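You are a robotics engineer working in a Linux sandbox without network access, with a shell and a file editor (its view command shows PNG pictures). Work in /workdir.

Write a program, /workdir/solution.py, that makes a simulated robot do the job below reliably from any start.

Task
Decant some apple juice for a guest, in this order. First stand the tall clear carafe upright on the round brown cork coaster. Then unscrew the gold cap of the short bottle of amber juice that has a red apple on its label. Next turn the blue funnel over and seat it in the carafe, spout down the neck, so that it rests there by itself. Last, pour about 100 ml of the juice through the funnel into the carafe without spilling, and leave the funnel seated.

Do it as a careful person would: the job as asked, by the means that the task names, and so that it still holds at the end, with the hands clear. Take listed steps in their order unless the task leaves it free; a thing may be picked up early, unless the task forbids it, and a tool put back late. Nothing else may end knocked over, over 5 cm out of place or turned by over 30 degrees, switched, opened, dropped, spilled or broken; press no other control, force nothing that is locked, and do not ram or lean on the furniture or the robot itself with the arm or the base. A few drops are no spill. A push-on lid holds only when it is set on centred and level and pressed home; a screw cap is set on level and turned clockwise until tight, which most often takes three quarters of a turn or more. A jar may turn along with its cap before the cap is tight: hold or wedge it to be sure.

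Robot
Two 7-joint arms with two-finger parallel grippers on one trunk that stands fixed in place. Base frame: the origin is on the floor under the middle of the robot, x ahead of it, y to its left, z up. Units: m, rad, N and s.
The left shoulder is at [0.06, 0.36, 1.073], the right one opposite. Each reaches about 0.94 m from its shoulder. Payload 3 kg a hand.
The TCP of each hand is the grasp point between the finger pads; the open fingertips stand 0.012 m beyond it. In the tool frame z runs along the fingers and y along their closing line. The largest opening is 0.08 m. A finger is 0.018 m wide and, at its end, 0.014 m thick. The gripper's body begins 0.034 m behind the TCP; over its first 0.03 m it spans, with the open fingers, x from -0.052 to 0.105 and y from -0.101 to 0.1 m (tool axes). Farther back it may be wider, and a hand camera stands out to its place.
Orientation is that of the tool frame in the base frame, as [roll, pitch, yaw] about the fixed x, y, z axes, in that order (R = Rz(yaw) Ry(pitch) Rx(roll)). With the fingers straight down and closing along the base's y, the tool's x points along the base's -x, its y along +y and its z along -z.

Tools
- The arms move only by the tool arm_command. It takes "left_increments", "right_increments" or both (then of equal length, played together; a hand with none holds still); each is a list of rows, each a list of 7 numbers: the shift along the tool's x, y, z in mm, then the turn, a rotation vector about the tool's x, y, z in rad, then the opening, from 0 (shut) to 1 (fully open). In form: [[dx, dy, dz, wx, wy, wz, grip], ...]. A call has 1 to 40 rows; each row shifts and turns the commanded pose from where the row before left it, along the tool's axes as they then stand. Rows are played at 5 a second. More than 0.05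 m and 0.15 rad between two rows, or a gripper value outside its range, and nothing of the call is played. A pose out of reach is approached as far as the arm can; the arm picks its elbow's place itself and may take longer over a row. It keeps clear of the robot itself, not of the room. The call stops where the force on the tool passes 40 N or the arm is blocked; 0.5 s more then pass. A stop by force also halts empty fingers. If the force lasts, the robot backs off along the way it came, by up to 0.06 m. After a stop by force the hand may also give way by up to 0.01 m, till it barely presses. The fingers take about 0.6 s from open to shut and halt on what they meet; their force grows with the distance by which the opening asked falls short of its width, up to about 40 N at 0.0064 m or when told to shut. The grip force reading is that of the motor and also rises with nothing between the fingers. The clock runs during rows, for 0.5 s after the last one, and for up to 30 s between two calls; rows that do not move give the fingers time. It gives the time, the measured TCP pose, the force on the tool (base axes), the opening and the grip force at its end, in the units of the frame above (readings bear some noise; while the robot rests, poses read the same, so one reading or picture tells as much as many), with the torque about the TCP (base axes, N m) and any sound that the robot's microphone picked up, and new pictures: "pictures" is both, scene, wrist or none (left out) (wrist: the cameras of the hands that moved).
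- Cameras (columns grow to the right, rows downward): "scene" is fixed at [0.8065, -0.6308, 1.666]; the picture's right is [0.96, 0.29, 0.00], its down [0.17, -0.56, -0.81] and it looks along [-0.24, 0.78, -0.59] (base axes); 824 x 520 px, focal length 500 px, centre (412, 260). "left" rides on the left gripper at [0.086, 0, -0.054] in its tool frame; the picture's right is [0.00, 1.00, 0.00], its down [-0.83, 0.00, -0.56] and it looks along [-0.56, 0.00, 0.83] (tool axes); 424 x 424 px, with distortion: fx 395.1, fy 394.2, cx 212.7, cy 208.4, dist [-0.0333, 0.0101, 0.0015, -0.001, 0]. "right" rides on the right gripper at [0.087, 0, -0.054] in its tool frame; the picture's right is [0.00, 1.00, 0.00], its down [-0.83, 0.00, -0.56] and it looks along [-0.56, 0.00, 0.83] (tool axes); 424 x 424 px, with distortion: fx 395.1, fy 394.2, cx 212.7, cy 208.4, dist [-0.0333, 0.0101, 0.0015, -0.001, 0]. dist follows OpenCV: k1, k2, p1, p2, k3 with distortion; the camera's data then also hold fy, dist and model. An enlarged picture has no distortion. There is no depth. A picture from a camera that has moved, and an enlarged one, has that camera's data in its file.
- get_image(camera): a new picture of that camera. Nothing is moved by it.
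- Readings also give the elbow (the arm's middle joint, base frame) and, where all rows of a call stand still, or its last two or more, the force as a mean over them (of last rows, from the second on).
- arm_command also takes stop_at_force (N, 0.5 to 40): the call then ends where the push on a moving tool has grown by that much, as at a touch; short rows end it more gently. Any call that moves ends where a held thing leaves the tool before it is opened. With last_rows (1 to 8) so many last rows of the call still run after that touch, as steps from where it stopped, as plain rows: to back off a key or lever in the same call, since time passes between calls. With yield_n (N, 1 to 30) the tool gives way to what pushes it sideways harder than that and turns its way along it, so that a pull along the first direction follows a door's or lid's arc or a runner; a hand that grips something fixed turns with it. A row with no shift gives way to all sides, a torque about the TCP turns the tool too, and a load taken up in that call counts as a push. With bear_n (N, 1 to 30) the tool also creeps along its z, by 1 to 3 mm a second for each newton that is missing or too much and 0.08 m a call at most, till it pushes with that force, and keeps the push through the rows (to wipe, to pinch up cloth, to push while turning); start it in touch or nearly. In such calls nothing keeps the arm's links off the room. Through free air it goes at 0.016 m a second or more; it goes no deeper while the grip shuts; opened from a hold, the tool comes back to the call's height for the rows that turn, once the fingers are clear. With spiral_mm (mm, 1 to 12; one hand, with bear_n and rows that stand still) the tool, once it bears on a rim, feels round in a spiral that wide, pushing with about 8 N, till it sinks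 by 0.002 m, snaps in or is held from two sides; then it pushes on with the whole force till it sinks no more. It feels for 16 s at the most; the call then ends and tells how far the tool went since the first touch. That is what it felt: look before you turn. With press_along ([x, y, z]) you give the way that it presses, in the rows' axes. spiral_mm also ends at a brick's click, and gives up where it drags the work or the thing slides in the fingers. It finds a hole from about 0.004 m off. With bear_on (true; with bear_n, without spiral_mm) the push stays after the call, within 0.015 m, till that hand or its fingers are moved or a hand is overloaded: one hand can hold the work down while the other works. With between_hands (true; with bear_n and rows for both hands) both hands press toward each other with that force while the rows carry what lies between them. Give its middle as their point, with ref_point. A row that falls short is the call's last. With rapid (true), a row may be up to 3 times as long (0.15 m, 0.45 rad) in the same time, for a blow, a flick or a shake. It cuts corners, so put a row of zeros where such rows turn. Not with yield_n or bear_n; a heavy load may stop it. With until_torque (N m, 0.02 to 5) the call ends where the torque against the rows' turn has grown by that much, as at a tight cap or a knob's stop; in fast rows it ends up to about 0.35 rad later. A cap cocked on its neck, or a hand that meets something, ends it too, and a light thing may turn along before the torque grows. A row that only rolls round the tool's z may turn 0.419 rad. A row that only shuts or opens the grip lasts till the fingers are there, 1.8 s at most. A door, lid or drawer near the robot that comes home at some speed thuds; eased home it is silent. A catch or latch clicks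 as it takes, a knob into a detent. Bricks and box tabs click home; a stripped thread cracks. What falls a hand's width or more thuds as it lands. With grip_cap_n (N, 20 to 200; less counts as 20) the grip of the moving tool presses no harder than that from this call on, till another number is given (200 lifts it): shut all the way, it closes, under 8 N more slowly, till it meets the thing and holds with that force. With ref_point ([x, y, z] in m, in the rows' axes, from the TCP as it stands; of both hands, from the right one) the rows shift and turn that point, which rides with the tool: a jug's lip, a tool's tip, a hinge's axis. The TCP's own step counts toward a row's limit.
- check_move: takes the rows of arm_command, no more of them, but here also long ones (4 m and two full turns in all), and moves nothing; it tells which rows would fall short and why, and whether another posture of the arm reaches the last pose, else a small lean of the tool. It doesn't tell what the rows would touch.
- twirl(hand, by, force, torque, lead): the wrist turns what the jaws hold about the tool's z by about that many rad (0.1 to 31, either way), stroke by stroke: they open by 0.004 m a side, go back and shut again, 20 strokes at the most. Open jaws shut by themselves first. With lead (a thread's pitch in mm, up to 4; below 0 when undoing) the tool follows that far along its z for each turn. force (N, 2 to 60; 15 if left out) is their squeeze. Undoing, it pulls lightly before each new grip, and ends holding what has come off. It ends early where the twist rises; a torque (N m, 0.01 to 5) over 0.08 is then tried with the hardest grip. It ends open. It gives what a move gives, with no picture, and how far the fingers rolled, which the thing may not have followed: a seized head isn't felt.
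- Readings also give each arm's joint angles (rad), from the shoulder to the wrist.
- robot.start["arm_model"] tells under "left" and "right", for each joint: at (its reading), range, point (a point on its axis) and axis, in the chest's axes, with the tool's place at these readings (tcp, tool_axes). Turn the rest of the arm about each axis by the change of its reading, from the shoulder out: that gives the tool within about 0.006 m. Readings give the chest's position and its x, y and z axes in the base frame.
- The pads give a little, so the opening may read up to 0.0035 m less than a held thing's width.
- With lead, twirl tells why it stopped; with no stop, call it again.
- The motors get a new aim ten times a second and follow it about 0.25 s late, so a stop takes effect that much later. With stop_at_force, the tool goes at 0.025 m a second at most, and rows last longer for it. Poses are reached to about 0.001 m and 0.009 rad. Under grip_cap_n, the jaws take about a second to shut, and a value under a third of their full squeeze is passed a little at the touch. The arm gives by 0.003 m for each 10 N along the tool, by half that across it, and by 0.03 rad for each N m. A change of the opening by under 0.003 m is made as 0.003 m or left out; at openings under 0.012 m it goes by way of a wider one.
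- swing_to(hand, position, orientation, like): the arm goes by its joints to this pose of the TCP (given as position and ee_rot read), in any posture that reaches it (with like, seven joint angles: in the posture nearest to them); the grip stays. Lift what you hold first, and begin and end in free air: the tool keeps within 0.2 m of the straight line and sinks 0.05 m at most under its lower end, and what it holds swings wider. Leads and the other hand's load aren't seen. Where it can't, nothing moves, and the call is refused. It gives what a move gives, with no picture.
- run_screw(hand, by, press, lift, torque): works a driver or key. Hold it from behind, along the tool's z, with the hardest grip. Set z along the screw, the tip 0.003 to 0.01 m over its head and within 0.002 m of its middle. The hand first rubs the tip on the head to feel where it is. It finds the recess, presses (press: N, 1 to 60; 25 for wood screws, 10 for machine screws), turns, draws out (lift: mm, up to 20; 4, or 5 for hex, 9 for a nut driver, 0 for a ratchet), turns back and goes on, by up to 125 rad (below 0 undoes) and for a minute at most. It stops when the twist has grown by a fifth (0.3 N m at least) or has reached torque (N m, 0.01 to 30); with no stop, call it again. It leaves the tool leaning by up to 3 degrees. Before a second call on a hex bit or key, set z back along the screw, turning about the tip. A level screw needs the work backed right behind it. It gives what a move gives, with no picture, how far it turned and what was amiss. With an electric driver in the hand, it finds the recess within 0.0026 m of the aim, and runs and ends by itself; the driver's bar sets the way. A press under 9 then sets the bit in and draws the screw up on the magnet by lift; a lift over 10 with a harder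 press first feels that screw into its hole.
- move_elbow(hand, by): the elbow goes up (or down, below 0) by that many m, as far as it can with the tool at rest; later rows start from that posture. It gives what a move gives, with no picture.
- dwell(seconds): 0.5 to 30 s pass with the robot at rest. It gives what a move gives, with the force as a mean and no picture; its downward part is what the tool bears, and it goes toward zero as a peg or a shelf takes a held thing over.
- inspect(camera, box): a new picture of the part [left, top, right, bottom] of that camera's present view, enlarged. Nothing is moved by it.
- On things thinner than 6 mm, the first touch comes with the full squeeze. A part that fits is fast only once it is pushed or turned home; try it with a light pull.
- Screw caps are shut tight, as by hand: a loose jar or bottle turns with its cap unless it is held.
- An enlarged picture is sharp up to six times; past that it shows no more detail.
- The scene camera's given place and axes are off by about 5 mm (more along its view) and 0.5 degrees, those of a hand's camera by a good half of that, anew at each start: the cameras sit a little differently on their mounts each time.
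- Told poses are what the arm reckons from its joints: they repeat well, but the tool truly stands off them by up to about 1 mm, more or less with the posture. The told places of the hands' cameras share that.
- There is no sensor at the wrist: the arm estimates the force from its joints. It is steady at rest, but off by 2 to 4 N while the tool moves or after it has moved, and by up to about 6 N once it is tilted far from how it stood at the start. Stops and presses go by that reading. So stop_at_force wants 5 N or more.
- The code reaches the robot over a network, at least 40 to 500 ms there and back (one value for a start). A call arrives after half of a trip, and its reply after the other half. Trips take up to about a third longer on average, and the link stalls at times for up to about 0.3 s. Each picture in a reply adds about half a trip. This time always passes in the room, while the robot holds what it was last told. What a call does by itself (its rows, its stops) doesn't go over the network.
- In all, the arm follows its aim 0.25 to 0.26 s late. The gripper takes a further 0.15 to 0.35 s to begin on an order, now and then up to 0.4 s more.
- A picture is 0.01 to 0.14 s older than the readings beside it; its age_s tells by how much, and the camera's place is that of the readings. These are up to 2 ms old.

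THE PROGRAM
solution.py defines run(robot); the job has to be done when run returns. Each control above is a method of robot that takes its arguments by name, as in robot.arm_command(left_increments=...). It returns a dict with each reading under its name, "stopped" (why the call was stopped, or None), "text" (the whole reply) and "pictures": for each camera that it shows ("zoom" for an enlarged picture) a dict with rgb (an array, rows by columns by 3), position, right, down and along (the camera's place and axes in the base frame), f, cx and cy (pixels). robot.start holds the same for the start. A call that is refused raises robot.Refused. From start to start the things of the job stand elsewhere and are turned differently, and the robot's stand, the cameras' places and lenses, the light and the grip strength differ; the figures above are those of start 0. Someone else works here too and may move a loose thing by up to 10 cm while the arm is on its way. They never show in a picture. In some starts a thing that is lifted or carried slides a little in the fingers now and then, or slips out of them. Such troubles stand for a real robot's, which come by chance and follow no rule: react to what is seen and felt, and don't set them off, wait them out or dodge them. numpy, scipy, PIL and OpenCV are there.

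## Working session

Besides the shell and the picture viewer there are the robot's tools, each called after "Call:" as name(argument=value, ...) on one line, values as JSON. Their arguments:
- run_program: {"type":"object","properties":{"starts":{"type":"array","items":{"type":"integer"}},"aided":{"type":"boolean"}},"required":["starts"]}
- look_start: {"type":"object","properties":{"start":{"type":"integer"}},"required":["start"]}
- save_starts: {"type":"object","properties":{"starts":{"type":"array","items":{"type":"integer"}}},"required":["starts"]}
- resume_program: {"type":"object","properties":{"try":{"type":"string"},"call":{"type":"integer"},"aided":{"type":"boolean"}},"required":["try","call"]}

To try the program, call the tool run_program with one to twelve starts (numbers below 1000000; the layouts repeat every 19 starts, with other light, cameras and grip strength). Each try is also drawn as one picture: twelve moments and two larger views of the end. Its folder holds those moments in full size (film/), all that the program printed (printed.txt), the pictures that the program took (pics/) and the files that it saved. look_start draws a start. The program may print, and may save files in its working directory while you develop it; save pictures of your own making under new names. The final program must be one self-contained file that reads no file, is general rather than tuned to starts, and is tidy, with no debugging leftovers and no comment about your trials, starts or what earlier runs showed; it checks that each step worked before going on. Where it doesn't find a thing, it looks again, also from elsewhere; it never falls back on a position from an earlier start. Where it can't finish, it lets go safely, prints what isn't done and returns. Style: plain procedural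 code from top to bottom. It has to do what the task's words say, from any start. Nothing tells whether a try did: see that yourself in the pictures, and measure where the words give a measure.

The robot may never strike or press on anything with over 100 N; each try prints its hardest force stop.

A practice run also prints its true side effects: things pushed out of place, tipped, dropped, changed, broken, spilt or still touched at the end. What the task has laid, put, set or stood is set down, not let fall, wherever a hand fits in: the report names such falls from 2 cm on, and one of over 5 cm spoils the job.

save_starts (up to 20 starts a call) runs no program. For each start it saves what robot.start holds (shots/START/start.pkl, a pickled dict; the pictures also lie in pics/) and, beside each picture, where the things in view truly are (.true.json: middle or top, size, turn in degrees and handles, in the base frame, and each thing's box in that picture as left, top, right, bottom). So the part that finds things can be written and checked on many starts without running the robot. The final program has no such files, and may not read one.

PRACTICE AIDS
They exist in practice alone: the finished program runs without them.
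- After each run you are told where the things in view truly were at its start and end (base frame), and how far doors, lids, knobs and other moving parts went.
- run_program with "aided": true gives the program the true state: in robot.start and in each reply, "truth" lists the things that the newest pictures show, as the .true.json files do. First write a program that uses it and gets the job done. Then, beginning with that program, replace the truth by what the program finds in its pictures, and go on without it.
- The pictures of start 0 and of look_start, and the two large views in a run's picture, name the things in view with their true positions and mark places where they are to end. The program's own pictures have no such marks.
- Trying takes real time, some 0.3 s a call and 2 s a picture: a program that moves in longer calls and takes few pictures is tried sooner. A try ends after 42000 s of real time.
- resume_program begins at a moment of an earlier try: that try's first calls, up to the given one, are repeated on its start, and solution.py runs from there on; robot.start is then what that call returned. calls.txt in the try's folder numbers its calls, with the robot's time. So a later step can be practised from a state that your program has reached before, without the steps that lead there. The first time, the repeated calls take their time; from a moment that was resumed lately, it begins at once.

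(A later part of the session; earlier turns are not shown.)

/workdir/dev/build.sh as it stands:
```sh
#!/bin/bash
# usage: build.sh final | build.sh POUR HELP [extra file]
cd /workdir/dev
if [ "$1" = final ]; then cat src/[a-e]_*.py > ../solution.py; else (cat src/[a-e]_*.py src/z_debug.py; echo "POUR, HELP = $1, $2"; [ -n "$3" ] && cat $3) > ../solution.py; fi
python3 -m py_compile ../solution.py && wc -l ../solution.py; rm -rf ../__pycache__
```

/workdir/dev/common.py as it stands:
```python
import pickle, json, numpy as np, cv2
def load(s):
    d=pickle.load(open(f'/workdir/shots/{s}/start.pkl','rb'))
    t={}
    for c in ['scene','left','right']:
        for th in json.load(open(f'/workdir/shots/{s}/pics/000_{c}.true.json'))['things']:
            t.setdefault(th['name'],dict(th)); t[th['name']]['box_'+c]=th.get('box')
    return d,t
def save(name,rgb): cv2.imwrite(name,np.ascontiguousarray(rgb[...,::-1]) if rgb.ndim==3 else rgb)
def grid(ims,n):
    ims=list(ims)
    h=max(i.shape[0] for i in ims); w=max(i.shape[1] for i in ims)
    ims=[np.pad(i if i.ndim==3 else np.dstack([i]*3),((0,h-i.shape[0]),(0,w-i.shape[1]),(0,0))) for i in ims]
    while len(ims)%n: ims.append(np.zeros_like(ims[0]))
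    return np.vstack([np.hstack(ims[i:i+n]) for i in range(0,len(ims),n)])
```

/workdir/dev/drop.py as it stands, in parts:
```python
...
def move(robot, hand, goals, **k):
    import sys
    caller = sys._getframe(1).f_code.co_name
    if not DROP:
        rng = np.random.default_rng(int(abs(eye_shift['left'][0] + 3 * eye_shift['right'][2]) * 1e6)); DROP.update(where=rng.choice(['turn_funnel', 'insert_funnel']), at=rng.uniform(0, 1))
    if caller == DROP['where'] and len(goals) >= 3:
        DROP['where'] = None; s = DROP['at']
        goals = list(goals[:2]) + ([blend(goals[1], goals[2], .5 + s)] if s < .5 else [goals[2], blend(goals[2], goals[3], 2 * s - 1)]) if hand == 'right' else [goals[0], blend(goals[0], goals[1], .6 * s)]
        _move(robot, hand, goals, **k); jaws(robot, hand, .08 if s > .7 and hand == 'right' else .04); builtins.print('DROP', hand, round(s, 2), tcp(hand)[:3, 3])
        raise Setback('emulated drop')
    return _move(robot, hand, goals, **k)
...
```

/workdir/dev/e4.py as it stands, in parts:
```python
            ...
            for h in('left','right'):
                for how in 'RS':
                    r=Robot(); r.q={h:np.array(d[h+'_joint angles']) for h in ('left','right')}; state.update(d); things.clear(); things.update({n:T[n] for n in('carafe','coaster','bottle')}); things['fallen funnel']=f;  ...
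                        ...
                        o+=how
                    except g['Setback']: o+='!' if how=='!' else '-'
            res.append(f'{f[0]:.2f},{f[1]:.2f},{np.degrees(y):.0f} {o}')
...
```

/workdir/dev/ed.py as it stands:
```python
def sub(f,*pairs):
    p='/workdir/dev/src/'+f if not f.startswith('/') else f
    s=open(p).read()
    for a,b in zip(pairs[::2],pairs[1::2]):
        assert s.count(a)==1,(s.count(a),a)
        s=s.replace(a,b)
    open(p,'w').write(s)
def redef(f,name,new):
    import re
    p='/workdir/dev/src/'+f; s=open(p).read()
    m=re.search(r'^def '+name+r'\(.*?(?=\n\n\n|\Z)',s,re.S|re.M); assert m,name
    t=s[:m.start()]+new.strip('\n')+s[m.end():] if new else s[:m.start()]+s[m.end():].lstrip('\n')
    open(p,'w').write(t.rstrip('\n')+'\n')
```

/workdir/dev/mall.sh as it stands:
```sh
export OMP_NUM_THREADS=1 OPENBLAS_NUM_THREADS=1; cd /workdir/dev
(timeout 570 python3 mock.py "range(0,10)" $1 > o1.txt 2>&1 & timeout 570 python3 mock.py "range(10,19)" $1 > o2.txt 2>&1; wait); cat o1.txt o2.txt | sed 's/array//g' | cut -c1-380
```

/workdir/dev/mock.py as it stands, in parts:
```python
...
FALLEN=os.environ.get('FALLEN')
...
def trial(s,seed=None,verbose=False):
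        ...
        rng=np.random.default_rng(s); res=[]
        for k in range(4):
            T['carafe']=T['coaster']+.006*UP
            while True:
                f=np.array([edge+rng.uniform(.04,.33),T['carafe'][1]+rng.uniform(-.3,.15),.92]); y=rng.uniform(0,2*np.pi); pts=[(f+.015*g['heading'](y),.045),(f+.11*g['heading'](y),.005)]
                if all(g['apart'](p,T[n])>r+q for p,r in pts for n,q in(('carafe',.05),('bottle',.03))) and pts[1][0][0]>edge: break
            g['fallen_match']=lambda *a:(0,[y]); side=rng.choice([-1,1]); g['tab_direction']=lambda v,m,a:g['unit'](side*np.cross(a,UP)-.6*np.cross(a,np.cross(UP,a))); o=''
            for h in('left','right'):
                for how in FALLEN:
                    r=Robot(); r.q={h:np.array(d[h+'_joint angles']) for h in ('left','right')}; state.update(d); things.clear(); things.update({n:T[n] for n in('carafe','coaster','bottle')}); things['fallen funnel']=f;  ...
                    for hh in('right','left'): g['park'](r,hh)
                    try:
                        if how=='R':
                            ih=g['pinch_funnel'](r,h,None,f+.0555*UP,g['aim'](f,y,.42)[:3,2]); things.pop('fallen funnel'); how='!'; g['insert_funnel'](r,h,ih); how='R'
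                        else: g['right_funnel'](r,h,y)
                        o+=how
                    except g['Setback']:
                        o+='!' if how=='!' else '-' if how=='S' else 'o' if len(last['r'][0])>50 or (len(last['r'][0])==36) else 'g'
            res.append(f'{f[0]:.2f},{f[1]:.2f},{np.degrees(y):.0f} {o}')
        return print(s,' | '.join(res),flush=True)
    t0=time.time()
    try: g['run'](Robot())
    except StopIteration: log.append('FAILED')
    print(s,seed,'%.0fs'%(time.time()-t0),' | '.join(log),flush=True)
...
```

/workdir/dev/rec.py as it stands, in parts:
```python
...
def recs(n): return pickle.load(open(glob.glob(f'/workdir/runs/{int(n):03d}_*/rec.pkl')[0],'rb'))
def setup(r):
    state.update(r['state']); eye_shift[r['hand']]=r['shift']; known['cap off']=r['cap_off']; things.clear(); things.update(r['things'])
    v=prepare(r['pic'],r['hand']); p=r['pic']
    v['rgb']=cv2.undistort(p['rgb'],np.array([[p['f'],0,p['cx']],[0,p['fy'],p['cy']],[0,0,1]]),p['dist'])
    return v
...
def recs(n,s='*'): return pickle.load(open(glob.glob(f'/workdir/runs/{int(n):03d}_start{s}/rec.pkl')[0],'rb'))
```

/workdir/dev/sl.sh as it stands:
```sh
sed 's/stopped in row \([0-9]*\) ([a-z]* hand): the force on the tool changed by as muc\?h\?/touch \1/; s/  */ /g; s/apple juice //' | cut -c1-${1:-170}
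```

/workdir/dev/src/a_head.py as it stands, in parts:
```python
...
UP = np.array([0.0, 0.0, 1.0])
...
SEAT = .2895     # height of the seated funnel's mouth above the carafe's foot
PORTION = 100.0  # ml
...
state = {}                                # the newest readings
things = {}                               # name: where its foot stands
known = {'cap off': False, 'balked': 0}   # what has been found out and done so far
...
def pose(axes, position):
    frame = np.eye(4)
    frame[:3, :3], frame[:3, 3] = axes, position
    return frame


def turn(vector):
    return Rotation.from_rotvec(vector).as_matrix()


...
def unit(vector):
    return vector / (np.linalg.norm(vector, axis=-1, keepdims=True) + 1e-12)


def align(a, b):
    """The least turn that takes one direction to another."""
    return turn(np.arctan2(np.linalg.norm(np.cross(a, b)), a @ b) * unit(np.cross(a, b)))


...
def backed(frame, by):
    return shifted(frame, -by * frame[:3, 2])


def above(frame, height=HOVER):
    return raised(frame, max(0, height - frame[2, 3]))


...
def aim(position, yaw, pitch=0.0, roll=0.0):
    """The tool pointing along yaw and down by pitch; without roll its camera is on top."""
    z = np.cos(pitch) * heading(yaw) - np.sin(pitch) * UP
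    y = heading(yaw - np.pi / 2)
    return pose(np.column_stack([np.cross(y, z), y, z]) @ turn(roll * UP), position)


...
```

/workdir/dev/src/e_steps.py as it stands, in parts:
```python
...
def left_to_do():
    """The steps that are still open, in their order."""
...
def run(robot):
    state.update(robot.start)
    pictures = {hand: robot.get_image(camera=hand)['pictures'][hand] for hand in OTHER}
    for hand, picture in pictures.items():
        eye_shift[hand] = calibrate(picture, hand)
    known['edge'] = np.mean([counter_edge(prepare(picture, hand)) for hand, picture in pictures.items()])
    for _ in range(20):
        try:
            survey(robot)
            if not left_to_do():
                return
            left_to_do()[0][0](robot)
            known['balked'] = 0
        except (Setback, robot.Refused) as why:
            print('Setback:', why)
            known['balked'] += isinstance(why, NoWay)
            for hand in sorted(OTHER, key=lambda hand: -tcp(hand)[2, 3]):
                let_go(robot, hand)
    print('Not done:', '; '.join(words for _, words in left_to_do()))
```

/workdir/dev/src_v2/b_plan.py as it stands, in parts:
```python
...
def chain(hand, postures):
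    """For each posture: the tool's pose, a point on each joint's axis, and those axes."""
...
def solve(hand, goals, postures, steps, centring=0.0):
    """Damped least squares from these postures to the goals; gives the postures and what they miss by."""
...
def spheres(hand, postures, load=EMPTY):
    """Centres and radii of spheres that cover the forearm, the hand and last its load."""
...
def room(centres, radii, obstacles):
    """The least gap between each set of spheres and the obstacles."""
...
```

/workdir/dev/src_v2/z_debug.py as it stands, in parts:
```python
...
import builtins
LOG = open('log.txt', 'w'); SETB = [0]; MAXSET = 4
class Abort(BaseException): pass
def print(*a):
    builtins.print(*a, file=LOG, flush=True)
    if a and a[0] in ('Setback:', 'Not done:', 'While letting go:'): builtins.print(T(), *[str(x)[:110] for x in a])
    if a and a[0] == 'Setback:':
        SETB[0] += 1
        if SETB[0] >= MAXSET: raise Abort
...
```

```bash
cd /workdir/dev; python3 - <<'E'
from ed import *
sub('/workdir/dev/mock.py',"except g['Setback']: o+='!' if how=='!' else '-'","""except g['Setback']:
                        o+='!' if how=='!' else '-' if how=='S' else 'o' if len(last['r'][0])>50 or (len(last['r'][0])==36) else 'g'""","for how in 'RS':","for how in FALLEN:")
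E
FALLEN=R bash mall.sh
```

```text
0 0.81,-0.09,15 go | 0.86,0.20,218 gg | 0.84,0.03,337 gg | 0.63,0.17,12 oo
1 0.72,0.19,52 Ro | 0.67,-0.05,298 gg | 0.80,-0.10,163 gg | 0.69,-0.15,94 gR
2 0.70,-0.21,293 oR | 0.79,-0.28,156 gg | 0.82,-0.15,228 gg | 0.82,-0.17,67 go
3 0.60,-0.06,288 oR | 0.66,-0.16,350 oo | 0.66,-0.02,321 oR | 0.78,0.00,33 go
4 0.80,-0.03,351 go | 0.70,-0.09,289 gg | 0.75,0.18,133 gg | 0.79,-0.18,219 gg
5 0.61,-0.23,138 gR | 0.54,-0.23,360 oR | 0.71,-0.15,157 gR | 0.79,0.13,141 gg
6 0.78,-0.08,133 gR | 0.72,0.07,44 Ro | 0.64,0.15,3 Ro | 0.81,-0.18,67 go
7 0.64,-0.07,314 oR | 0.66,-0.08,92 RR | 0.86,-0.11,58 Ro | 0.71,0.21,227 Rg
8 0.67,0.05,115 RR | 0.83,-0.21,158 gg | 0.68,-0.34,172 gR | 0.65,-0.31,70 gR
9 0.83,-0.21,217 gg | 0.78,0.07,310 og | 0.84,-0.33,157 gg | 0.59,-0.34,299 gR
10 0.85,0.09,298 gR | 0.72,0.06,248 og | 0.82,0.19,344 oo | 0.81,0.41,52 gg
11 0.58,-0.12,334 oR | 0.65,-0.12,284 oR | 0.77,0.05,294 gg | 0.86,-0.09,199 gg
12 0.65,0.12,68 gg | 0.68,-0.20,241 gR | 0.58,-0.06,38 Ro | 0.70,-0.10,169 gR
13 0.78,-0.00,292 gg | 0.53,0.02,355 oR | 0.61,-0.02,30 R! | 0.76,-0.21,186 gg
14 0.82,-0.17,253 gg | 0.78,-0.12,206 gg | 0.79,-0.31,233 gR | 0.76,0.10,108 gg
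15 0.64,-0.08,53 Ro | 0.73,-0.13,351 oo | 0.90,-0.33,320 go | 0.69,-0.10,340 oo
16 0.79,-0.02,34 go | 0.81,-0.20,315 gR | 0.87,-0.19,289 gR | 0.83,-0.14,249 gg
17 0.87,-0.05,201 gg | 0.69,0.05,154 gR | 0.91,0.25,13 og | 0.80,-0.12,64 Ro
18 0.56,-0.14,265 oR | 0.78,0.14,9 og | 0.71,-0.23,225 gR | 0.53,0.13,47 R!
```

```bash
cd /workdir/dev; python3 - <<'E'
from ed import *
redef('e_steps.py','seat_options','''
def seat_options(start, in_hand, yaws):
    """Options (cost, poses) to lift the pinched funnel, right it, bring it over the carafe and lower it in.

    in_hand is the funnel's frame (at its mouth, z up) in the tool frame."""
    seat, upright = things['carafe'] + SEAT * UP, start @ in_hand
    upright = align(upright[:3, 2], UP) @ upright[:3, :3]
    for yaw in yaws:
        seated = pose(turn(yaw * UP) @ upright, seat) @ np.linalg.inv(in_hand)
        for lean in (0, .25, .5):
            axes = turn(lean * unit(np.cross(seated[:3, 2], UP))) @ turn(yaw * UP) @ upright
            over = pose(axes, things['carafe'] + .275 * UP + .125 * axes[:, 2]) @ np.linalg.inv(in_hand)
            height = max(start[2, 3], over[2, 3])
            for early in (0, 1):
                righted = pose(turn((early - 1) * yaw * UP) @ over[:3, :3], [*start[:2, 3], height])
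                yield .02 * (abs(yaw) + early) + .5 * lean, [
                    start, above(start, height - .06), righted, above(over, height), over, seated, backed(seated, .05)]
''')
E
FALLEN=R bash mall.sh
```

```text
0 0.81,-0.09,15 gR | 0.86,0.20,218 gg | 0.84,0.03,337 gg | 0.63,0.17,12 R!
1 0.72,0.19,52 RR | 0.67,-0.05,298 gg | 0.80,-0.10,163 gg | 0.69,-0.15,94 gR
2 0.70,-0.21,293 RR | 0.79,-0.28,156 gg | 0.82,-0.15,228 gg | 0.82,-0.17,67 gR
3 0.60,-0.06,288 RR | 0.66,-0.16,350 RR | 0.66,-0.02,321 RR | 0.78,0.00,33 gR
4 0.80,-0.03,351 gR | 0.70,-0.09,289 gg | 0.75,0.18,133 gg | 0.79,-0.18,219 gg
5 0.61,-0.23,138 gR | 0.54,-0.23,360 RR | 0.71,-0.15,157 gR | 0.79,0.13,141 gg
6 0.78,-0.08,133 gR | 0.72,0.07,44 RR | 0.64,0.15,3 RR | 0.81,-0.18,67 gR
7 0.64,-0.07,314 RR | 0.66,-0.08,92 RR | 0.86,-0.11,58 RR | 0.71,0.21,227 Rg
8 0.67,0.05,115 RR | 0.83,-0.21,158 gg | 0.68,-0.34,172 gR | 0.65,-0.31,70 gR
9 0.83,-0.21,217 gg | 0.78,0.07,310 og | 0.84,-0.33,157 gg | 0.59,-0.34,299 gR
10 0.85,0.09,298 gR | 0.72,0.06,248 og | 0.82,0.19,344 Ro | 0.81,0.41,52 gg
11 0.58,-0.12,334 RR | 0.65,-0.12,284 RR | 0.77,0.05,294 gg | 0.86,-0.09,199 gg
12 0.65,0.12,68 gg | 0.68,-0.20,241 gR | 0.58,-0.06,38 RR | 0.70,-0.10,169 gR
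13 0.78,-0.00,292 gg | 0.53,0.02,355 RR | 0.61,-0.02,30 RR | 0.76,-0.21,186 gg
14 0.82,-0.17,253 gg | 0.78,-0.12,206 gg | 0.79,-0.31,233 gR | 0.76,0.10,108 gg
15 0.64,-0.08,53 RR | 0.73,-0.13,351 oR | 0.90,-0.33,320 gR | 0.69,-0.10,340 RR
16 0.79,-0.02,34 gR | 0.81,-0.20,315 gR | 0.87,-0.19,289 gR | 0.83,-0.14,249 gg
17 0.87,-0.05,201 gg | 0.69,0.05,154 gR | 0.91,0.25,13 Rg | 0.80,-0.12,64 RR
18 0.56,-0.14,265 RR | 0.78,0.14,9 Rg | 0.71,-0.23,225 gR | 0.53,0.13,47 RR
```

```bash
cd /workdir/dev; bash mall.sh | cut -c1-200; sed -i 's/if caller == DROP\[.where.\] and len(goals) >= 3:/if caller == DROP["where"] and len(goals) >= 3:/; s/\[goals\[0\], blend(goals\[0\], goals\[1\], .6 \* s)\]/[*goals[:2], blend(goals[1], goals[2], .6 * s)]/' drop.py; ./build.sh 0 0 drop.py
```

```text
0 None 29s car 0.14 c0.05 | bot 0.10 c0.08 | lT[0.7 0.3]
1 None 33s r:take the carafe/11=0.36 room | car 0.21 c0.28 | r:carry the carafe/8=0.38 room | bot 0.09 c0.05 | lT[ 0.6  -0.05]
2 None 33s car 0.19 c0.06 | bot 0.10 c0.06 | lT[0.74 0.25]
3 None 30s car 0.18 c0.05 | bot 0.16 c0.08 | r:take the bottle/4=0.45 other | lT[0.64 0.35]
4 None 33s car 0.21 c0.05 | bot 0.06 c0.07 | lT[0.64 0.35]
5 None 27s car 0.14 c0.05 | bot 0.14 c0.10 | lT[0.6  0.25]
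6 None 34s car 0.20 c0.05 | bot 0.16 c0.07 | lT[0.7 0.3]
7 None 33s car 0.19 c0.05 | bot 0.14 c0.07 | lT[0.64 0.25]
8 None 23s car 0.18 c0.06 | lT[0.7  0.13]
9 None 22s car 0.15 c0.07 | lT[0.7  0.24]
10 None 29s car 0.32 c0.08 | l:take the bottle/11=0.39 joint | bot 0.40 c0.61 | l:carry the bottle/8=0.41 joint | l:draw back/3=0.45 joint | lT[0.6 0.1] | l:draw back/3=0.39 room
11 None 32s car 0.20 c0.05 | bot 0.02 c0.08 | r:take the bottle/4=0.45 other | lT[0.64 0.35]
12 None 24s car 0.20 c0.09 | lT[0.56 0.04]
13 None 23s car 0.17 c0.06 | lT[0.68 0.19]
14 None 23s car 0.17 c0.05 | lT[0.67 0.19]
15 None 34s car 0.18 c0.06 | bot 0.14 c0.07 | lT[0.74 0.25]
16 None 21s car 0.19 c0.05 | lT[0.68 0.28]
17 None 28s car 0.22 c0.11 | bot 0.29 c0.11 | lT[ 0.64 -0.05]
18 None 32s car 0.16 c0.05 | bot 0.04 c0.07 | lT[0.64 0.35]
1324 ../solution.py
```

Call:
run_program(starts=[19,20,21,22,24,25,27,29,33,37], aided=true)

```text
start 19: the program ran to its end; ended at 244 s after 108 calls; force stops 0; side effects: none; picture: runs/028_start19/film.png
truly, at the start (base frame, m): carafe middle [0.645, -0.03, 1.045], turned -90.0 degrees; coaster middle [0.729, 0.086, 0.923], turned -177.0 degrees; apple juice bottle middle [0.795, 0.304, 1.016], turned -71.0 degrees; funnel middle [0.765, -0.16, 0.982], turned -90.0 degrees
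truly, at the end (base frame, m): carafe middle [0.726, 0.086, 1.051], turned -90.0 degrees; coaster middle [0.729, 0.086, 0.923], turned -177.0 degrees; apple juice bottle middle [0.795, 0.304, 1.016], turned -71.0 degrees; funnel middle [0.723, 0.098, 1.154], turned 98.0 degrees
DROP left 0.6 [ 0.673 -0.06   1.308]
 155.1 Setback: emulated drop

start 20: the program ran to its end; ended at 213 s after 105 calls; force stops 0; side effects: none; picture: runs/028_start20/film.png
truly, at the start (base frame, m): carafe middle [0.595, -0.08, 1.045], turned -90.0 degrees; coaster middle [0.749, 0.059, 0.923], turned 170.0 degrees; apple juice bottle middle [0.622, 0.033, 1.016], turned 59.0 degrees; funnel middle [0.715, -0.21, 0.982], turned -90.0 degrees
truly, at the end (base frame, m): carafe middle [0.75, 0.055, 1.051], turned -50.0 degrees; coaster middle [0.749, 0.059, 0.923], turned 170.0 degrees; apple juice bottle middle [0.622, 0.033, 1.016], turned 59.0 degrees; funnel middle [0.758, 0.061, 1.153], turned 14.0 degrees
DROP right 0.85 [ 0.676 -0.203  1.07 ]
 114.5 Setback: emulated drop

start 21: the program ran to its end; ended at 223 s after 105 calls; force stops 0; side effects: none; picture: runs/028_start21/film.png
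truly, at the start (base frame, m): carafe middle [0.645, -0.13, 1.045], turned -90.0 degrees; coaster middle [0.815, -0.045, 0.923], turned 128.0 degrees; apple juice bottle middle [0.84, 0.252, 1.016], turned 165.0 degrees; funnel middle [0.765, -0.26, 0.982], turned -90.0 degrees
truly, at the end (base frame, m): carafe middle [0.815, -0.045, 1.051], turned -90.0 degrees; coaster middle [0.815, -0.045, 0.923], turned 128.0 degrees; apple juice bottle middle [0.84, 0.252, 1.016], turned 165.0 degrees; funnel middle [0.82, -0.055, 1.154], turned -49.0 degrees
DROP left 0.91 [ 0.725 -0.031  1.292]
 142.1 Setback: emulated drop

start 22: the program ran to its end; ended at 263 s after 122 calls; force stops 0; side effects: none; picture: runs/028_start22/film.png
truly, at the start (base frame, m): carafe middle [0.595, -0.03, 1.045], turned -90.0 degrees; coaster middle [0.67, 0.136, 0.923], turned 145.0 degrees; apple juice bottle middle [0.727, 0.484, 1.016], turned 9.0 degrees; funnel middle [0.715, -0.16, 0.982], turned -90.0 degrees
truly, at the end (base frame, m): carafe middle [0.668, 0.144, 1.051], turned -89.0 degrees; coaster middle [0.67, 0.136, 0.923], turned 145.0 degrees; apple juice bottle middle [0.727, 0.484, 1.016], turned 9.0 degrees; funnel middle [0.954, -0.137, 0.945], turned -55.0 degrees
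DROP right 0.66 [ 0.678 -0.122  1.07 ]
 113.2 Setback: emulated drop
 151.5 Setback: the right arm finds no clear way to pick the funnel up
 180.9 Setback: the left arm finds no clear way to pick the funnel up
 207.4 Setback: the right arm finds no clear way to pick the funnel up
 236.1 Setback: the left arm finds no clear way to pick the funnel up
 262.9 Setback: the right arm finds no clear way to pick the funnel up

start 24: the program ran to its end; ended at 217 s after 107 calls; force stops 0; side effects: none; picture: runs/028_start24/film.png
truly, at the start (base frame, m): carafe middle [0.545, -0.08, 1.045], turned -90.0 degrees; coaster middle [0.591, 0.049, 0.923], turned 177.0 degrees; apple juice bottle middle [0.692, 0.146, 1.016], turned 169.0 degrees; funnel middle [0.665, -0.21, 0.982], turned -90.0 degrees; apple juice bottle cap middle [0.692, 0.146, 1.106], turned 169.0 degrees
truly, at the end (base frame, m): carafe middle [0.587, 0.05, 1.051], turned -90.0 degrees; coaster middle [0.591, 0.049, 0.923], turned 177.0 degrees; apple juice bottle middle [0.692, 0.146, 1.016], turned 169.0 degrees; funnel middle [0.588, 0.035, 1.155], turned -97.0 degrees
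DROP left 0.13 [ 0.593 -0.154  1.308]
 143.1 Setback: emulated drop

start 25: the program ran to its end; ended at 253 s after 111 calls; force stops 0; side effects: none; picture: runs/028_start25/film.png
truly, at the start (base frame, m): carafe middle [0.645, -0.03, 1.045], turned -90.0 degrees; coaster middle [0.826, 0.065, 0.923], turned -140.0 degrees; apple juice bottle middle [0.64, 0.451, 1.016], turned 69.0 degrees; funnel middle [0.765, -0.16, 0.982], turned -90.0 degrees; apple juice bottle cap middle [0.64, 0.451, 1.106], turned 69.0 degrees
truly, at the end (base frame, m): carafe middle [0.822, 0.067, 1.051], turned -92.0 degrees; coaster middle [0.826, 0.065, 0.923], turned -140.0 degrees; apple juice bottle middle [0.64, 0.451, 1.016], turned 69.0 degrees; funnel middle [0.825, 0.078, 1.154], turned 74.0 degrees; apple juice bottle cap middle [0.64, 0.451, 1.106], turned 69.0 degrees
DROP left 0.97 [0.76  0.021 1.309]
 160.8 Setback: emulated drop

start 27: the program ran to its end; ended at 281 s after 140 calls; force stops 0; side effects: none; picture: runs/028_start27/film.png
truly, at the start (base frame, m): carafe middle [0.595, -0.13, 1.045], turned -90.0 degrees; coaster middle [0.775, -0.09, 0.923], turned -47.0 degrees; apple juice bottle middle [0.701, 0.133, 1.016], turned -2.0 degrees; funnel middle [0.715, -0.26, 0.982], turned -90.0 degrees; apple juice bottle cap middle [0.701, 0.133, 1.106], turned -2.0 degrees
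truly, at the end (base frame, m): carafe middle [0.774, -0.091, 1.051], turned -90.0 degrees; coaster middle [0.775, -0.09, 0.923], turned -47.0 degrees; apple juice bottle middle [0.701, 0.133, 1.016], turned -2.0 degrees; funnel middle [0.77, -0.08, 1.154], turned 113.0 degrees
 108.2 Setback: stopped in row 5 (right hand): the held thing left the tool; the commanded pose is now the measured one
DROP left 0.53 [ 0.661 -0.128  1.308]
 203.9 Setback: emulated drop

start 29: the program ran to its end; ended at 213 s after 99 calls; force stops 0; side effects: none; picture: runs/028_start29/film.png
truly, at the start (base frame, m): carafe middle [0.595, -0.03, 1.045], turned -90.0 degrees; coaster middle [0.627, 0.294, 0.923], turned -45.0 degrees; apple juice bottle middle [0.687, 0.493, 1.016], turned -102.0 degrees; funnel middle [0.715, -0.16, 0.982], turned -90.0 degrees
truly, at the end (base frame, m): carafe middle [0.627, 0.293, 1.051], turned -50.0 degrees; coaster middle [0.627, 0.294, 0.923], turned -44.0 degrees; apple juice bottle middle [0.687, 0.493, 1.016], turned -102.0 degrees; funnel middle [0.617, 0.293, 1.153], turned -177.0 degrees
DROP right 1.0 [ 0.677 -0.123  1.071]
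 121.8 Setback: emulated drop

start 33: the program ran to its end; ended at 257 s after 123 calls; force stops 0; side effects: none; picture: runs/028_start33/film.png
truly, at the start (base frame, m): carafe middle [0.595, -0.08, 1.045], turned -90.0 degrees; coaster middle [0.757, -0.035, 0.923], turned 17.0 degrees; apple juice bottle middle [0.671, 0.19, 1.016], turned 81.0 degrees; funnel middle [0.715, -0.21, 0.982], turned -90.0 degrees
truly, at the end (base frame, m): carafe middle [0.756, -0.036, 1.051], turned -90.0 degrees; coaster middle [0.757, -0.035, 0.923], turned 17.0 degrees; apple juice bottle middle [0.671, 0.19, 1.016], turned 81.0 degrees; funnel middle [0.746, -0.036, 1.153], turned 166.0 degrees
DROP right 0.46 [ 0.626 -0.123  1.07 ]
 117.7 Setback: emulated drop

start 37: the program ran to its end; ended at 229 s after 103 calls; force stops 0; side effects: none; picture: runs/028_start37/film.png
truly, at the start (base frame, m): carafe middle [0.545, -0.03, 1.045], turned -90.0 degrees; coaster middle [0.701, 0.015, 0.923], turned -23.0 degrees; apple juice bottle middle [0.604, 0.353, 1.016], turned -103.0 degrees; funnel middle [0.665, -0.16, 0.982], turned -90.0 degrees; apple juice bottle cap middle [0.604, 0.353, 1.106], turned -103.0 degrees
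truly, at the end (base frame, m): carafe middle [0.696, 0.016, 1.051], turned -90.0 degrees; coaster middle [0.701, 0.015, 0.923], turned -23.0 degrees; apple juice bottle middle [0.604, 0.353, 1.016], turned -103.0 degrees; funnel middle [0.703, 0.024, 1.154], turned 35.0 degrees; apple juice bottle cap middle [0.604, 0.353, 1.106], turned -103.0 degrees
DROP right 0.85 [ 0.58  -0.122  1.07 ]
 119.8 Setback: emulated drop
```

```bash
cd /workdir/dev; python3 - <<'E'
from ed import *
sub('e_steps.py',"""            if not left_to_do():
                return
""","""            if not left_to_do():
                print(f"Done: about {PORTION - known['to pour']:.0f} ml poured")
                return
""")
sub('z_debug.py',"if a and a[0] in ('Setback:', 'Not done:', 'While letting go:'):","if a and (a[0] in ('Setback:', 'Not done:', 'While letting go:') or a[0][:5] == 'Done:'):","MAXSET = 4","MAXSET = 7")
E
./build.sh 1 0
```

```text
1306 ../solution.py
```

Call:
run_program(starts=[100,101,102,103,104,105,106,107,108,109,110,111])

```text
start 100: the program ran to its end; ended at 416 s after 170 calls; force stops 0; side effects: none; picture: runs/029_start100/film.png
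truly, at the start (base frame, m): carafe middle [0.545, -0.08, 1.045], turned -90.0 degrees; coaster middle [0.591, 0.049, 0.923], turned 177.0 degrees; apple juice bottle middle [0.692, 0.146, 1.016], turned 169.0 degrees; funnel middle [0.665, -0.21, 0.982], turned -90.0 degrees; apple juice bottle cap middle [0.692, 0.146, 1.106], turned 169.0 degrees
truly, at the end (base frame, m): carafe middle [0.593, 0.047, 1.051], turned -90.0 degrees; coaster middle [0.591, 0.049, 0.923], turned 177.0 degrees; apple juice bottle middle [0.647, 0.248, 1.016], turned -171.0 degrees; funnel middle [0.584, 0.042, 1.153], turned -150.0 degrees
 415.2 Done: about 102 ml poured

start 101: the program ran to its end; ended at 417 s after 171 calls; force stops 0; side effects: none; picture: runs/029_start101/film.png
truly, at the start (base frame, m): carafe middle [0.645, -0.03, 1.045], turned -90.0 degrees; coaster middle [0.826, 0.065, 0.923], turned -140.0 degrees; apple juice bottle middle [0.64, 0.451, 1.016], turned 69.0 degrees; funnel middle [0.765, -0.16, 0.982], turned -90.0 degrees
truly, at the end (base frame, m): carafe middle [0.828, 0.065, 1.051], turned -90.0 degrees; coaster middle [0.826, 0.065, 0.923], turned -140.0 degrees; apple juice bottle middle [0.681, 0.305, 1.017], turned 50.0 degrees; funnel middle [0.817, 0.054, 1.155], turned -149.0 degrees
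 416.6 Done: about 102 ml poured

start 102: the program ran to its end; ended at 368 s after 165 calls; force stops 0; side effects: none; picture: runs/029_start102/film.png
truly, at the start (base frame, m): carafe middle [0.595, -0.03, 1.045], turned -90.0 degrees; coaster middle [0.734, 0.095, 0.923], turned -53.0 degrees; apple juice bottle middle [0.579, 0.377, 1.016], turned 30.0 degrees; funnel middle [0.715, -0.16, 0.982], turned -90.0 degrees; apple juice bottle cap middle [0.579, 0.377, 1.106], turned 30.0 degrees
truly, at the end (base frame, m): carafe middle [0.731, 0.097, 1.051], turned -90.0 degrees; coaster middle [0.734, 0.095, 0.923], turned -53.0 degrees; apple juice bottle middle [0.646, 0.299, 1.016], turned 10.0 degrees; funnel middle [0.72, 0.092, 1.154], turned -164.0 degrees
 367.6 Done: about 102 ml poured

start 103: the program ran to its end; ended at 327 s after 146 calls; force stops 0; side effects: none; picture: runs/029_start103/film.png
truly, at the start (base frame, m): carafe middle [0.595, -0.13, 1.045], turned -90.0 degrees; coaster middle [0.775, -0.09, 0.923], turned -47.0 degrees; apple juice bottle middle [0.701, 0.133, 1.016], turned -2.0 degrees; funnel middle [0.715, -0.26, 0.982], turned -90.0 degrees
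truly, at the end (base frame, m): carafe middle [0.772, -0.09, 1.051], turned -91.0 degrees; coaster middle [0.775, -0.09, 0.923], turned -47.0 degrees; apple juice bottle middle [0.701, 0.134, 1.016], turned 0.0 degrees; funnel middle [0.766, -0.102, 1.154], turned -120.0 degrees
 326.7 Done: about 110 ml poured

start 104: the program ran to its end; ended at 444 s after 180 calls; force stops 0; side effects: none; picture: runs/029_start104/film.png
truly, at the start (base frame, m): carafe middle [0.595, -0.08, 1.045], turned -90.0 degrees; coaster middle [0.738, -0.042, 0.923], turned -42.0 degrees; apple juice bottle middle [0.697, 0.244, 1.016], turned -51.0 degrees; funnel middle [0.715, -0.21, 0.982], turned -90.0 degrees; apple juice bottle cap middle [0.697, 0.244, 1.106], turned -51.0 degrees
truly, at the end (base frame, m): carafe middle [0.737, -0.043, 1.051], turned -90.0 degrees; coaster middle [0.738, -0.042, 0.923], turned -42.0 degrees; apple juice bottle middle [0.689, 0.254, 1.016], turned -60.0 degrees; funnel middle [0.73, -0.051, 1.154], turned -136.0 degrees
 335.9 Setback: stopped in row 5 (left hand): the held thing left the tool; the commanded pose is now the measured one
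 442.3 Done: about 109 ml poured

start 105: the program ran to its end; ended at 436 s after 185 calls; force stops 0; side effects: none; picture: runs/029_start105/film.png
truly, at the start (base frame, m): carafe middle [0.595, -0.03, 1.045], turned -90.0 degrees; coaster middle [0.627, 0.294, 0.923], turned -45.0 degrees; apple juice bottle middle [0.687, 0.493, 1.016], turned -102.0 degrees; funnel middle [0.715, -0.16, 0.982], turned -90.0 degrees
truly, at the end (base frame, m): carafe middle [0.624, 0.289, 1.051], turned -50.0 degrees; coaster middle [0.627, 0.293, 0.923], turned -45.0 degrees; apple juice bottle middle [0.591, 0.098, 1.016], turned -83.0 degrees; funnel middle [0.613, 0.286, 1.154], turned -150.0 degrees
 209.4 Setback: stopped in row 26 (left hand): the arm was blocked; the commanded pose is now the measured one
 212.9 While letting go: stopped in row 7 (left hand): the arm was blocked (forearm on something outside); the commanded pose is now th
 435.3 Done: about 97 ml poured

start 106: the program ran to its end; ended at 512 s after 203 calls; force stops 0; side effects: none; picture: runs/029_start106/film.png
truly, at the start (base frame, m): carafe middle [0.595, -0.08, 1.045], turned -90.0 degrees; coaster middle [0.638, 0.116, 0.923], turned -55.0 degrees; apple juice bottle middle [0.661, 0.363, 1.016], turned 105.0 degrees; funnel middle [0.715, -0.21, 0.982], turned -90.0 degrees
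truly, at the end (base frame, m): carafe middle [0.639, 0.115, 1.051], turned -90.0 degrees; coaster middle [0.638, 0.116, 0.923], turned -55.0 degrees; apple juice bottle middle [0.642, 0.299, 1.016], turned 86.0 degrees; funnel middle [0.628, 0.114, 1.153], turned 180.0 degrees
 511.2 Done: about 100 ml poured

start 107: the program ran to its end; ended at 352 s after 151 calls; force stops 0; side effects: none; picture: runs/029_start107/film.png
truly, at the start (base frame, m): carafe middle [0.595, -0.08, 1.045], turned -90.0 degrees; coaster middle [0.787, -0.008, 0.923], turned -79.0 degrees; apple juice bottle middle [0.559, 0.045, 1.016], turned -106.0 degrees; funnel middle [0.715, -0.21, 0.982], turned -90.0 degrees; apple juice bottle cap middle [0.559, 0.045, 1.106], turned -106.0 degrees
truly, at the end (base frame, m): carafe middle [0.785, -0.011, 1.051], turned -87.0 degrees; coaster middle [0.787, -0.008, 0.923], turned -79.0 degrees; apple juice bottle middle [0.566, 0.035, 1.016], turned -116.0 degrees; funnel middle [0.776, -0.016, 1.153], turned -135.0 degrees
 351.2 Done: about 109 ml poured

start 108: the program ran to its end; ended at 333 s after 149 calls; force stops 0; side effects: none; picture: runs/029_start108/film.png
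truly, at the start (base frame, m): carafe middle [0.545, -0.13, 1.045], turned -90.0 degrees; coaster middle [0.712, -0.089, 0.923], turned 49.0 degrees; apple juice bottle middle [0.683, 0.194, 1.016], turned -146.0 degrees; funnel middle [0.665, -0.26, 0.982], turned -90.0 degrees; apple juice bottle cap middle [0.683, 0.194, 1.106], turned -146.0 degrees
truly, at the end (base frame, m): carafe middle [0.711, -0.089, 1.051], turned -90.0 degrees; coaster middle [0.712, -0.089, 0.923], turned 49.0 degrees; apple juice bottle middle [0.683, 0.192, 1.016], turned -150.0 degrees; funnel middle [0.707, -0.097, 1.153], turned -104.0 degrees
 332.9 Done: about 97 ml poured

start 109: the program ran to its end; ended at 388 s after 146 calls; force stops 0; side effects: none; picture: runs/029_start109/film.png
truly, at the start (base frame, m): carafe middle [0.595, -0.08, 1.045], turned -90.0 degrees; coaster middle [0.757, -0.035, 0.923], turned 17.0 degrees; apple juice bottle middle [0.671, 0.19, 1.016], turned 81.0 degrees; funnel middle [0.715, -0.21, 0.982], turned -90.0 degrees; apple juice bottle cap middle [0.671, 0.19, 1.106], turned 81.0 degrees
truly, at the end (base frame, m): carafe middle [0.754, -0.035, 1.051], turned -90.0 degrees; coaster middle [0.757, -0.035, 0.923], turned 17.0 degrees; apple juice bottle middle [0.671, 0.19, 1.016], turned 82.0 degrees; funnel middle [0.748, -0.047, 1.154], turned -121.0 degrees
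 386.7 Done: about 97 ml poured

start 110: the program ran to its end; ended at 476 s after 217 calls; force stops 0; side effects: none; picture: runs/029_start110/film.png
truly, at the start (base frame, m): carafe middle [0.645, -0.13, 1.045], turned -90.0 degrees; coaster middle [0.8, -0.04, 0.923], turned -171.0 degrees; apple juice bottle middle [0.78, 0.391, 1.016], turned 125.0 degrees; funnel middle [0.765, -0.26, 0.982], turned -90.0 degrees
truly, at the end (base frame, m): carafe middle [0.801, -0.039, 1.051], turned -90.0 degrees; coaster middle [0.8, -0.04, 0.923], turned -171.0 degrees; apple juice bottle middle [0.73, 0.253, 1.016], turned 105.0 degrees; funnel middle [0.792, -0.045, 1.154], turned -150.0 degrees
 338.8 Setback: stopped in row 5 (left hand): the held thing left the tool; the commanded pose is now the measured one
 384.6 Setback: stopped in row 5 (left hand): the held thing left the tool; the commanded pose is now the measured one
 476.0 Done: about 109 ml poured

start 111: the program ran to its end; ended at 368 s after 148 calls; force stops 0; side effects: none; picture: runs/029_start111/film.png
truly, at the start (base frame, m): carafe middle [0.645, -0.08, 1.045], turned -90.0 degrees; coaster middle [0.735, 0.086, 0.923], turned -121.0 degrees; apple juice bottle middle [0.684, 0.283, 1.016], turned -134.0 degrees; funnel middle [0.765, -0.21, 0.982], turned -90.0 degrees
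truly, at the end (base frame, m): carafe middle [0.739, 0.086, 1.051], turned -70.0 degrees; coaster middle [0.735, 0.086, 0.923], turned -121.0 degrees; apple juice bottle middle [0.685, 0.294, 1.016], turned -125.0 degrees; funnel middle [0.73, 0.079, 1.154], turned -151.0 degrees
 367.2 Done: about 102 ml poured
```

```bash
cd /workdir/dev; awk '$1>140 && $1<240 || /Setb|While/' ../runs/029_start105/log.txt | bash sl.sh 220; ls ../runs/029_start105 ../runs/029_start105/film; awk '$2>195 && $2<225' ../runs/029_start105/calls.txt | tr '\n' ';'
```

```text
 151.8 plan right take the bottle [(0.59, 0.1, 1.0, 75), (0.59, 0.1, 1.0, 75)] [ 0.4 -0.2 0.1 1.9 1.7 0.9 1.4]
 154.9 notice bottle [13] [0.75 0.74] [0.594 0.102 0.92 ] 
 156.8 notice bottle [14] [0.52 0.51] [0.593 0.102 0.92 ] 
 161.6 grip right bottle 0.0585 0 45.0
 163.7 plan left reach the cap [(0.59, 0.1, 1.11, 135), (0.59, 0.1, 1.11, 135)] [ 0.4 -0.3 0. 1.4 0. 2. -0.3]
 166.6 notice bottle [15] [0.85 0.85] [0.591 0.099 0.92 ] 
 168.9 twirl it has come off its thread and is still held 0.0302 [2.5, 0.2, -0.4] [0.3, -0.4, -1.6]
 201.5 >> left [] to go [ 0.3 0. -0.2] at [0.591 0.099 1.144] F [0.6, -0.8, -2.1] w 0.0302
 203.4 plan left lay the cap down [(0.69, 0.45, 0.96, -148), (0.69, 0.45, 0.96, -148)] [ 0.4 0.1 0.1 1.7 -0. 1.3 1. ]
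 209.4 >> left stopped in row 26 (left hand): the arm was blocked; the commanded pose [] to go [ -2.6 -0.7 -54.1] at [0.691 0.451 1.014] F [-1.1, -0.8, -1.1] w 0.0302
Setback: stopped in row 26 (left hand): the arm was blocked; the commanded pose is now the measured one
 212.9 >> left stopped in row 7 (left hand): the arm was blocked (forearm on somethin [] to go [ -4.6 -3.5 -77. ] at [0.695 0.454 1.009] F [1.2, -0.2, -1.1] w 0.0302
While letting go: stopped in row 7 (left hand): the arm was blocked (forearm on something outside); the commanded pose is now the measured one
 214.7 plan left draw back [(0.47, 0.42, 1.42, 1), (0.47, 0.42, 1.42, 1)] [ 0. 0.3 -0.2 1.8 0.1 1. 0.4]
 224.5 plan right draw back [(0.57, 0.03, 1.42, 75), (0.57, 0.03, 1.42, 75)] [0.4 0.4 0.1 2. 2.2 1.1 0.5]
 234.7 notice coaster [16, 17] [0.64 0.6 0.64 0.6 ] [0.624 0.293 0.92 ] 
 234.7 notice bottle [16, 17] [0.8 0.67 0.8 0.67] [0.588 0.099 0.92 ] 
 234.7 notice funnel [16, 17] [0.71 0.65 0.71 0.65] [ 0.71 -0.15 0.92] 
 234.7 notice turned funnel [16, 17] [0.17 0.2 ] NOT SEEN 
 234.7 notice fallen funnel [16, 17] [0.35 0.36] [ 0.668 -0.154 0.92 ] 
 234.7 notice carafe [16, 17] [0.64 0.25 0.65 0.24 0.74] [0.622 0.289 0.926] 
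../runs/029_start105:
calls.txt
film
film.png
log.txt
pics
printed.txt
rec.pkl
solution.py

../runs/029_start105/film:
00_0s.png
01_22s.png
02_45s.png
03_84s.png
04_100s.png
05_129s.png
06_155s.png
07_211s.png
08_252s.png
09_313s.png
10_371s.png
11_436s.png
74 199.9 s twirl;75 201.5 s arm_command;76 203.4 s arm_command;77 203.7 s check_move;78 209.4 s arm_command;79 210.9 s dwell;80 212.9 s arm_command;81 214.7 s arm_command;82 214.9 s check_move;83 216.7 s arm_command;84 220.2 s arm_command;85 221.6 s dwell;86 223.3 s arm_command;87 224.5 s arm_command;88 224.7 s check_move;
```

View /workdir/runs/029_start105/film.png

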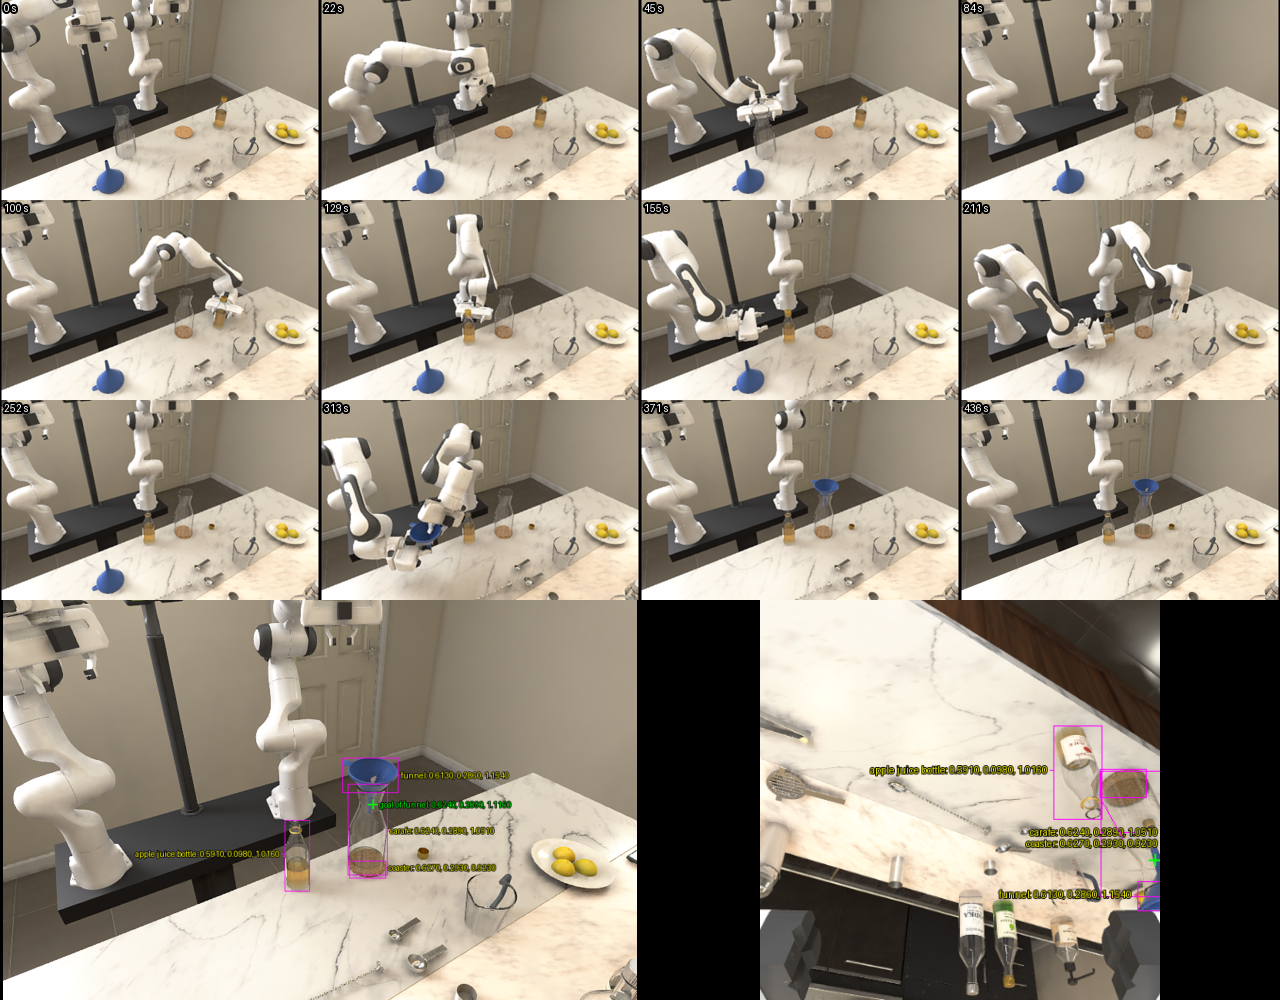

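```bash
cd /workdir/dev; python3 -c "
from PIL import Image
im=Image.open('../runs/029_start105/film/07_211s.png'); print(im.size); w,h=im.size; im.crop((int(w*.35),0,int(w*.85),int(h*.75))).resize((1100,int(1100*h*.75/(w*.5))),Image.LANCZOS).save('o.png')"; cat > t28.py <<'E'
from rec import *
R=recs(29,105); setup(R[15])
q=np.array([[0.,.3,-.2,1.8,.1,1.,.4]])
T,P,D=chain('left',q); print(T[0]); 
goal=aim(np.array([.691,.451,1.014]),0,np.pi/2)
for yaw in (-2,-1,0,1,2):
    qq,m=solve('left',aim(np.array([.691,.451,1.014]),yaw,np.pi/2)[None],np.array([[.4,.1,.1,1.7,0,1.3,1.]]),30); C,r=spheres('left',qq); print(qq,m,room(C,r,{'carafe':np.array([.624,.289,.926])}))
print(C[0,:6],state['arm_model']['left']['range'])
E
python3 t28.py; grep -h "lay the cap" ../runs/02[369]*/log.txt | cut -c35-70 | sort | uniq -c
```

```text
(640, 400)
[[-0.8   -0.598  0.053  0.693]
 [-0.599  0.801 -0.015  0.472]
 [-0.034 -0.044 -0.998  1.028]
 [ 0.     0.     0.     1.   ]]
[[ 0.051  0.326 -0.215  1.789  0.08   1.035  0.947]] [0.] [0.022]
[[ 0.072  0.328 -0.238  1.789  0.089  1.035  1.942]] [0.] [0.048]
[[ 0.934  1.144 -1.581  1.705  1.146  1.524  2.077]] [0.091] [0.019]
[[-0.077  0.321 -0.074  1.789  0.027  1.033 -2.302]] [0.] [0.061]
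[[-0.029  0.322 -0.127  1.789  0.047  1.034 -1.315]] [0.] [0.06]
[[0.604 0.436 1.221]
 [0.592 0.51  1.221]
 [0.507 0.495 1.272]
 [0.438 0.437 1.318]
 [0.359 0.393 1.37 ]
 [0.237 0.376 1.347]] [[-2.86234, 2.86234], [-1.72788, 1.72788], [-2.86234, 2.86234], [0.10472, 3.03687], [-2.86234, 2.86234], [-0.57596, 3.12414], [-3.64774, 2.07694]]
      1 [(0.64, 0.35, 0.96, 164), (0.64, 0.3
      1 [(0.64, 0.45, 0.96, -123), (0.64, 0.
      1 [(0.64, 0.45, 0.96, -128), (0.64, 0.
      1 [(0.64, 0.5, 0.96, -128), (0.64, 0.5
      1 [(0.64, 0.5, 0.96, -134), (0.64, 0.5
      1 [(0.64, 0.5, 0.96, -179), (0.64, 0.5
      1 [(0.64, 0.55, 0.96, -123), (0.64, 0.
      1 [(0.69, 0.25, 0.96, -149), (0.69, 0.
      1 [(0.69, 0.25, 0.96, 154), (0.69, 0.2
      1 [(0.69, 0.3, 0.96, -154), (0.69, 0.3
      2 [(0.69, 0.45, 0.96, -123), (0.69, 0.
      1 [(0.69, 0.45, 0.96, -124), (0.69, 0.
      1 [(0.69, 0.45, 0.96, -148), (0.69, 0.
      1 [(0.69, 0.5, 0.96, -118), (0.69, 0.5
      2 [(0.69, 0.5, 0.96, -123), (0.69, 0.5
      1 [(0.69, 0.5, 0.96, -134), (0.69, 0.5
      1 [(0.69, 0.5, 0.96, -148), (0.69, 0.5
      1 [(0.69, 0.5, 0.96, -179), (0.69, 0.5
      2 [(0.69, 0.5, 0.96, -66), (0.69, 0.5,
      1 [(0.73, 0.5, 0.96, -123), (0.73, 0.5
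      1 [(0.74, 0.35, 0.96, -148), (0.74, 0.
      1 [(0.74, 0.5, 0.96, -112), (0.74, 0.5
      1 [(0.74, 0.5, 0.96, -113), (0.74, 0.5
      1 [(0.74, 0.5, 0.96, -118), (0.74, 0.5
      4 [(0.74, 0.5, 0.96, -123), (0.74, 0.5
      2 [(0.74, 0.5, 0.96, -134), (0.74, 0.5
```

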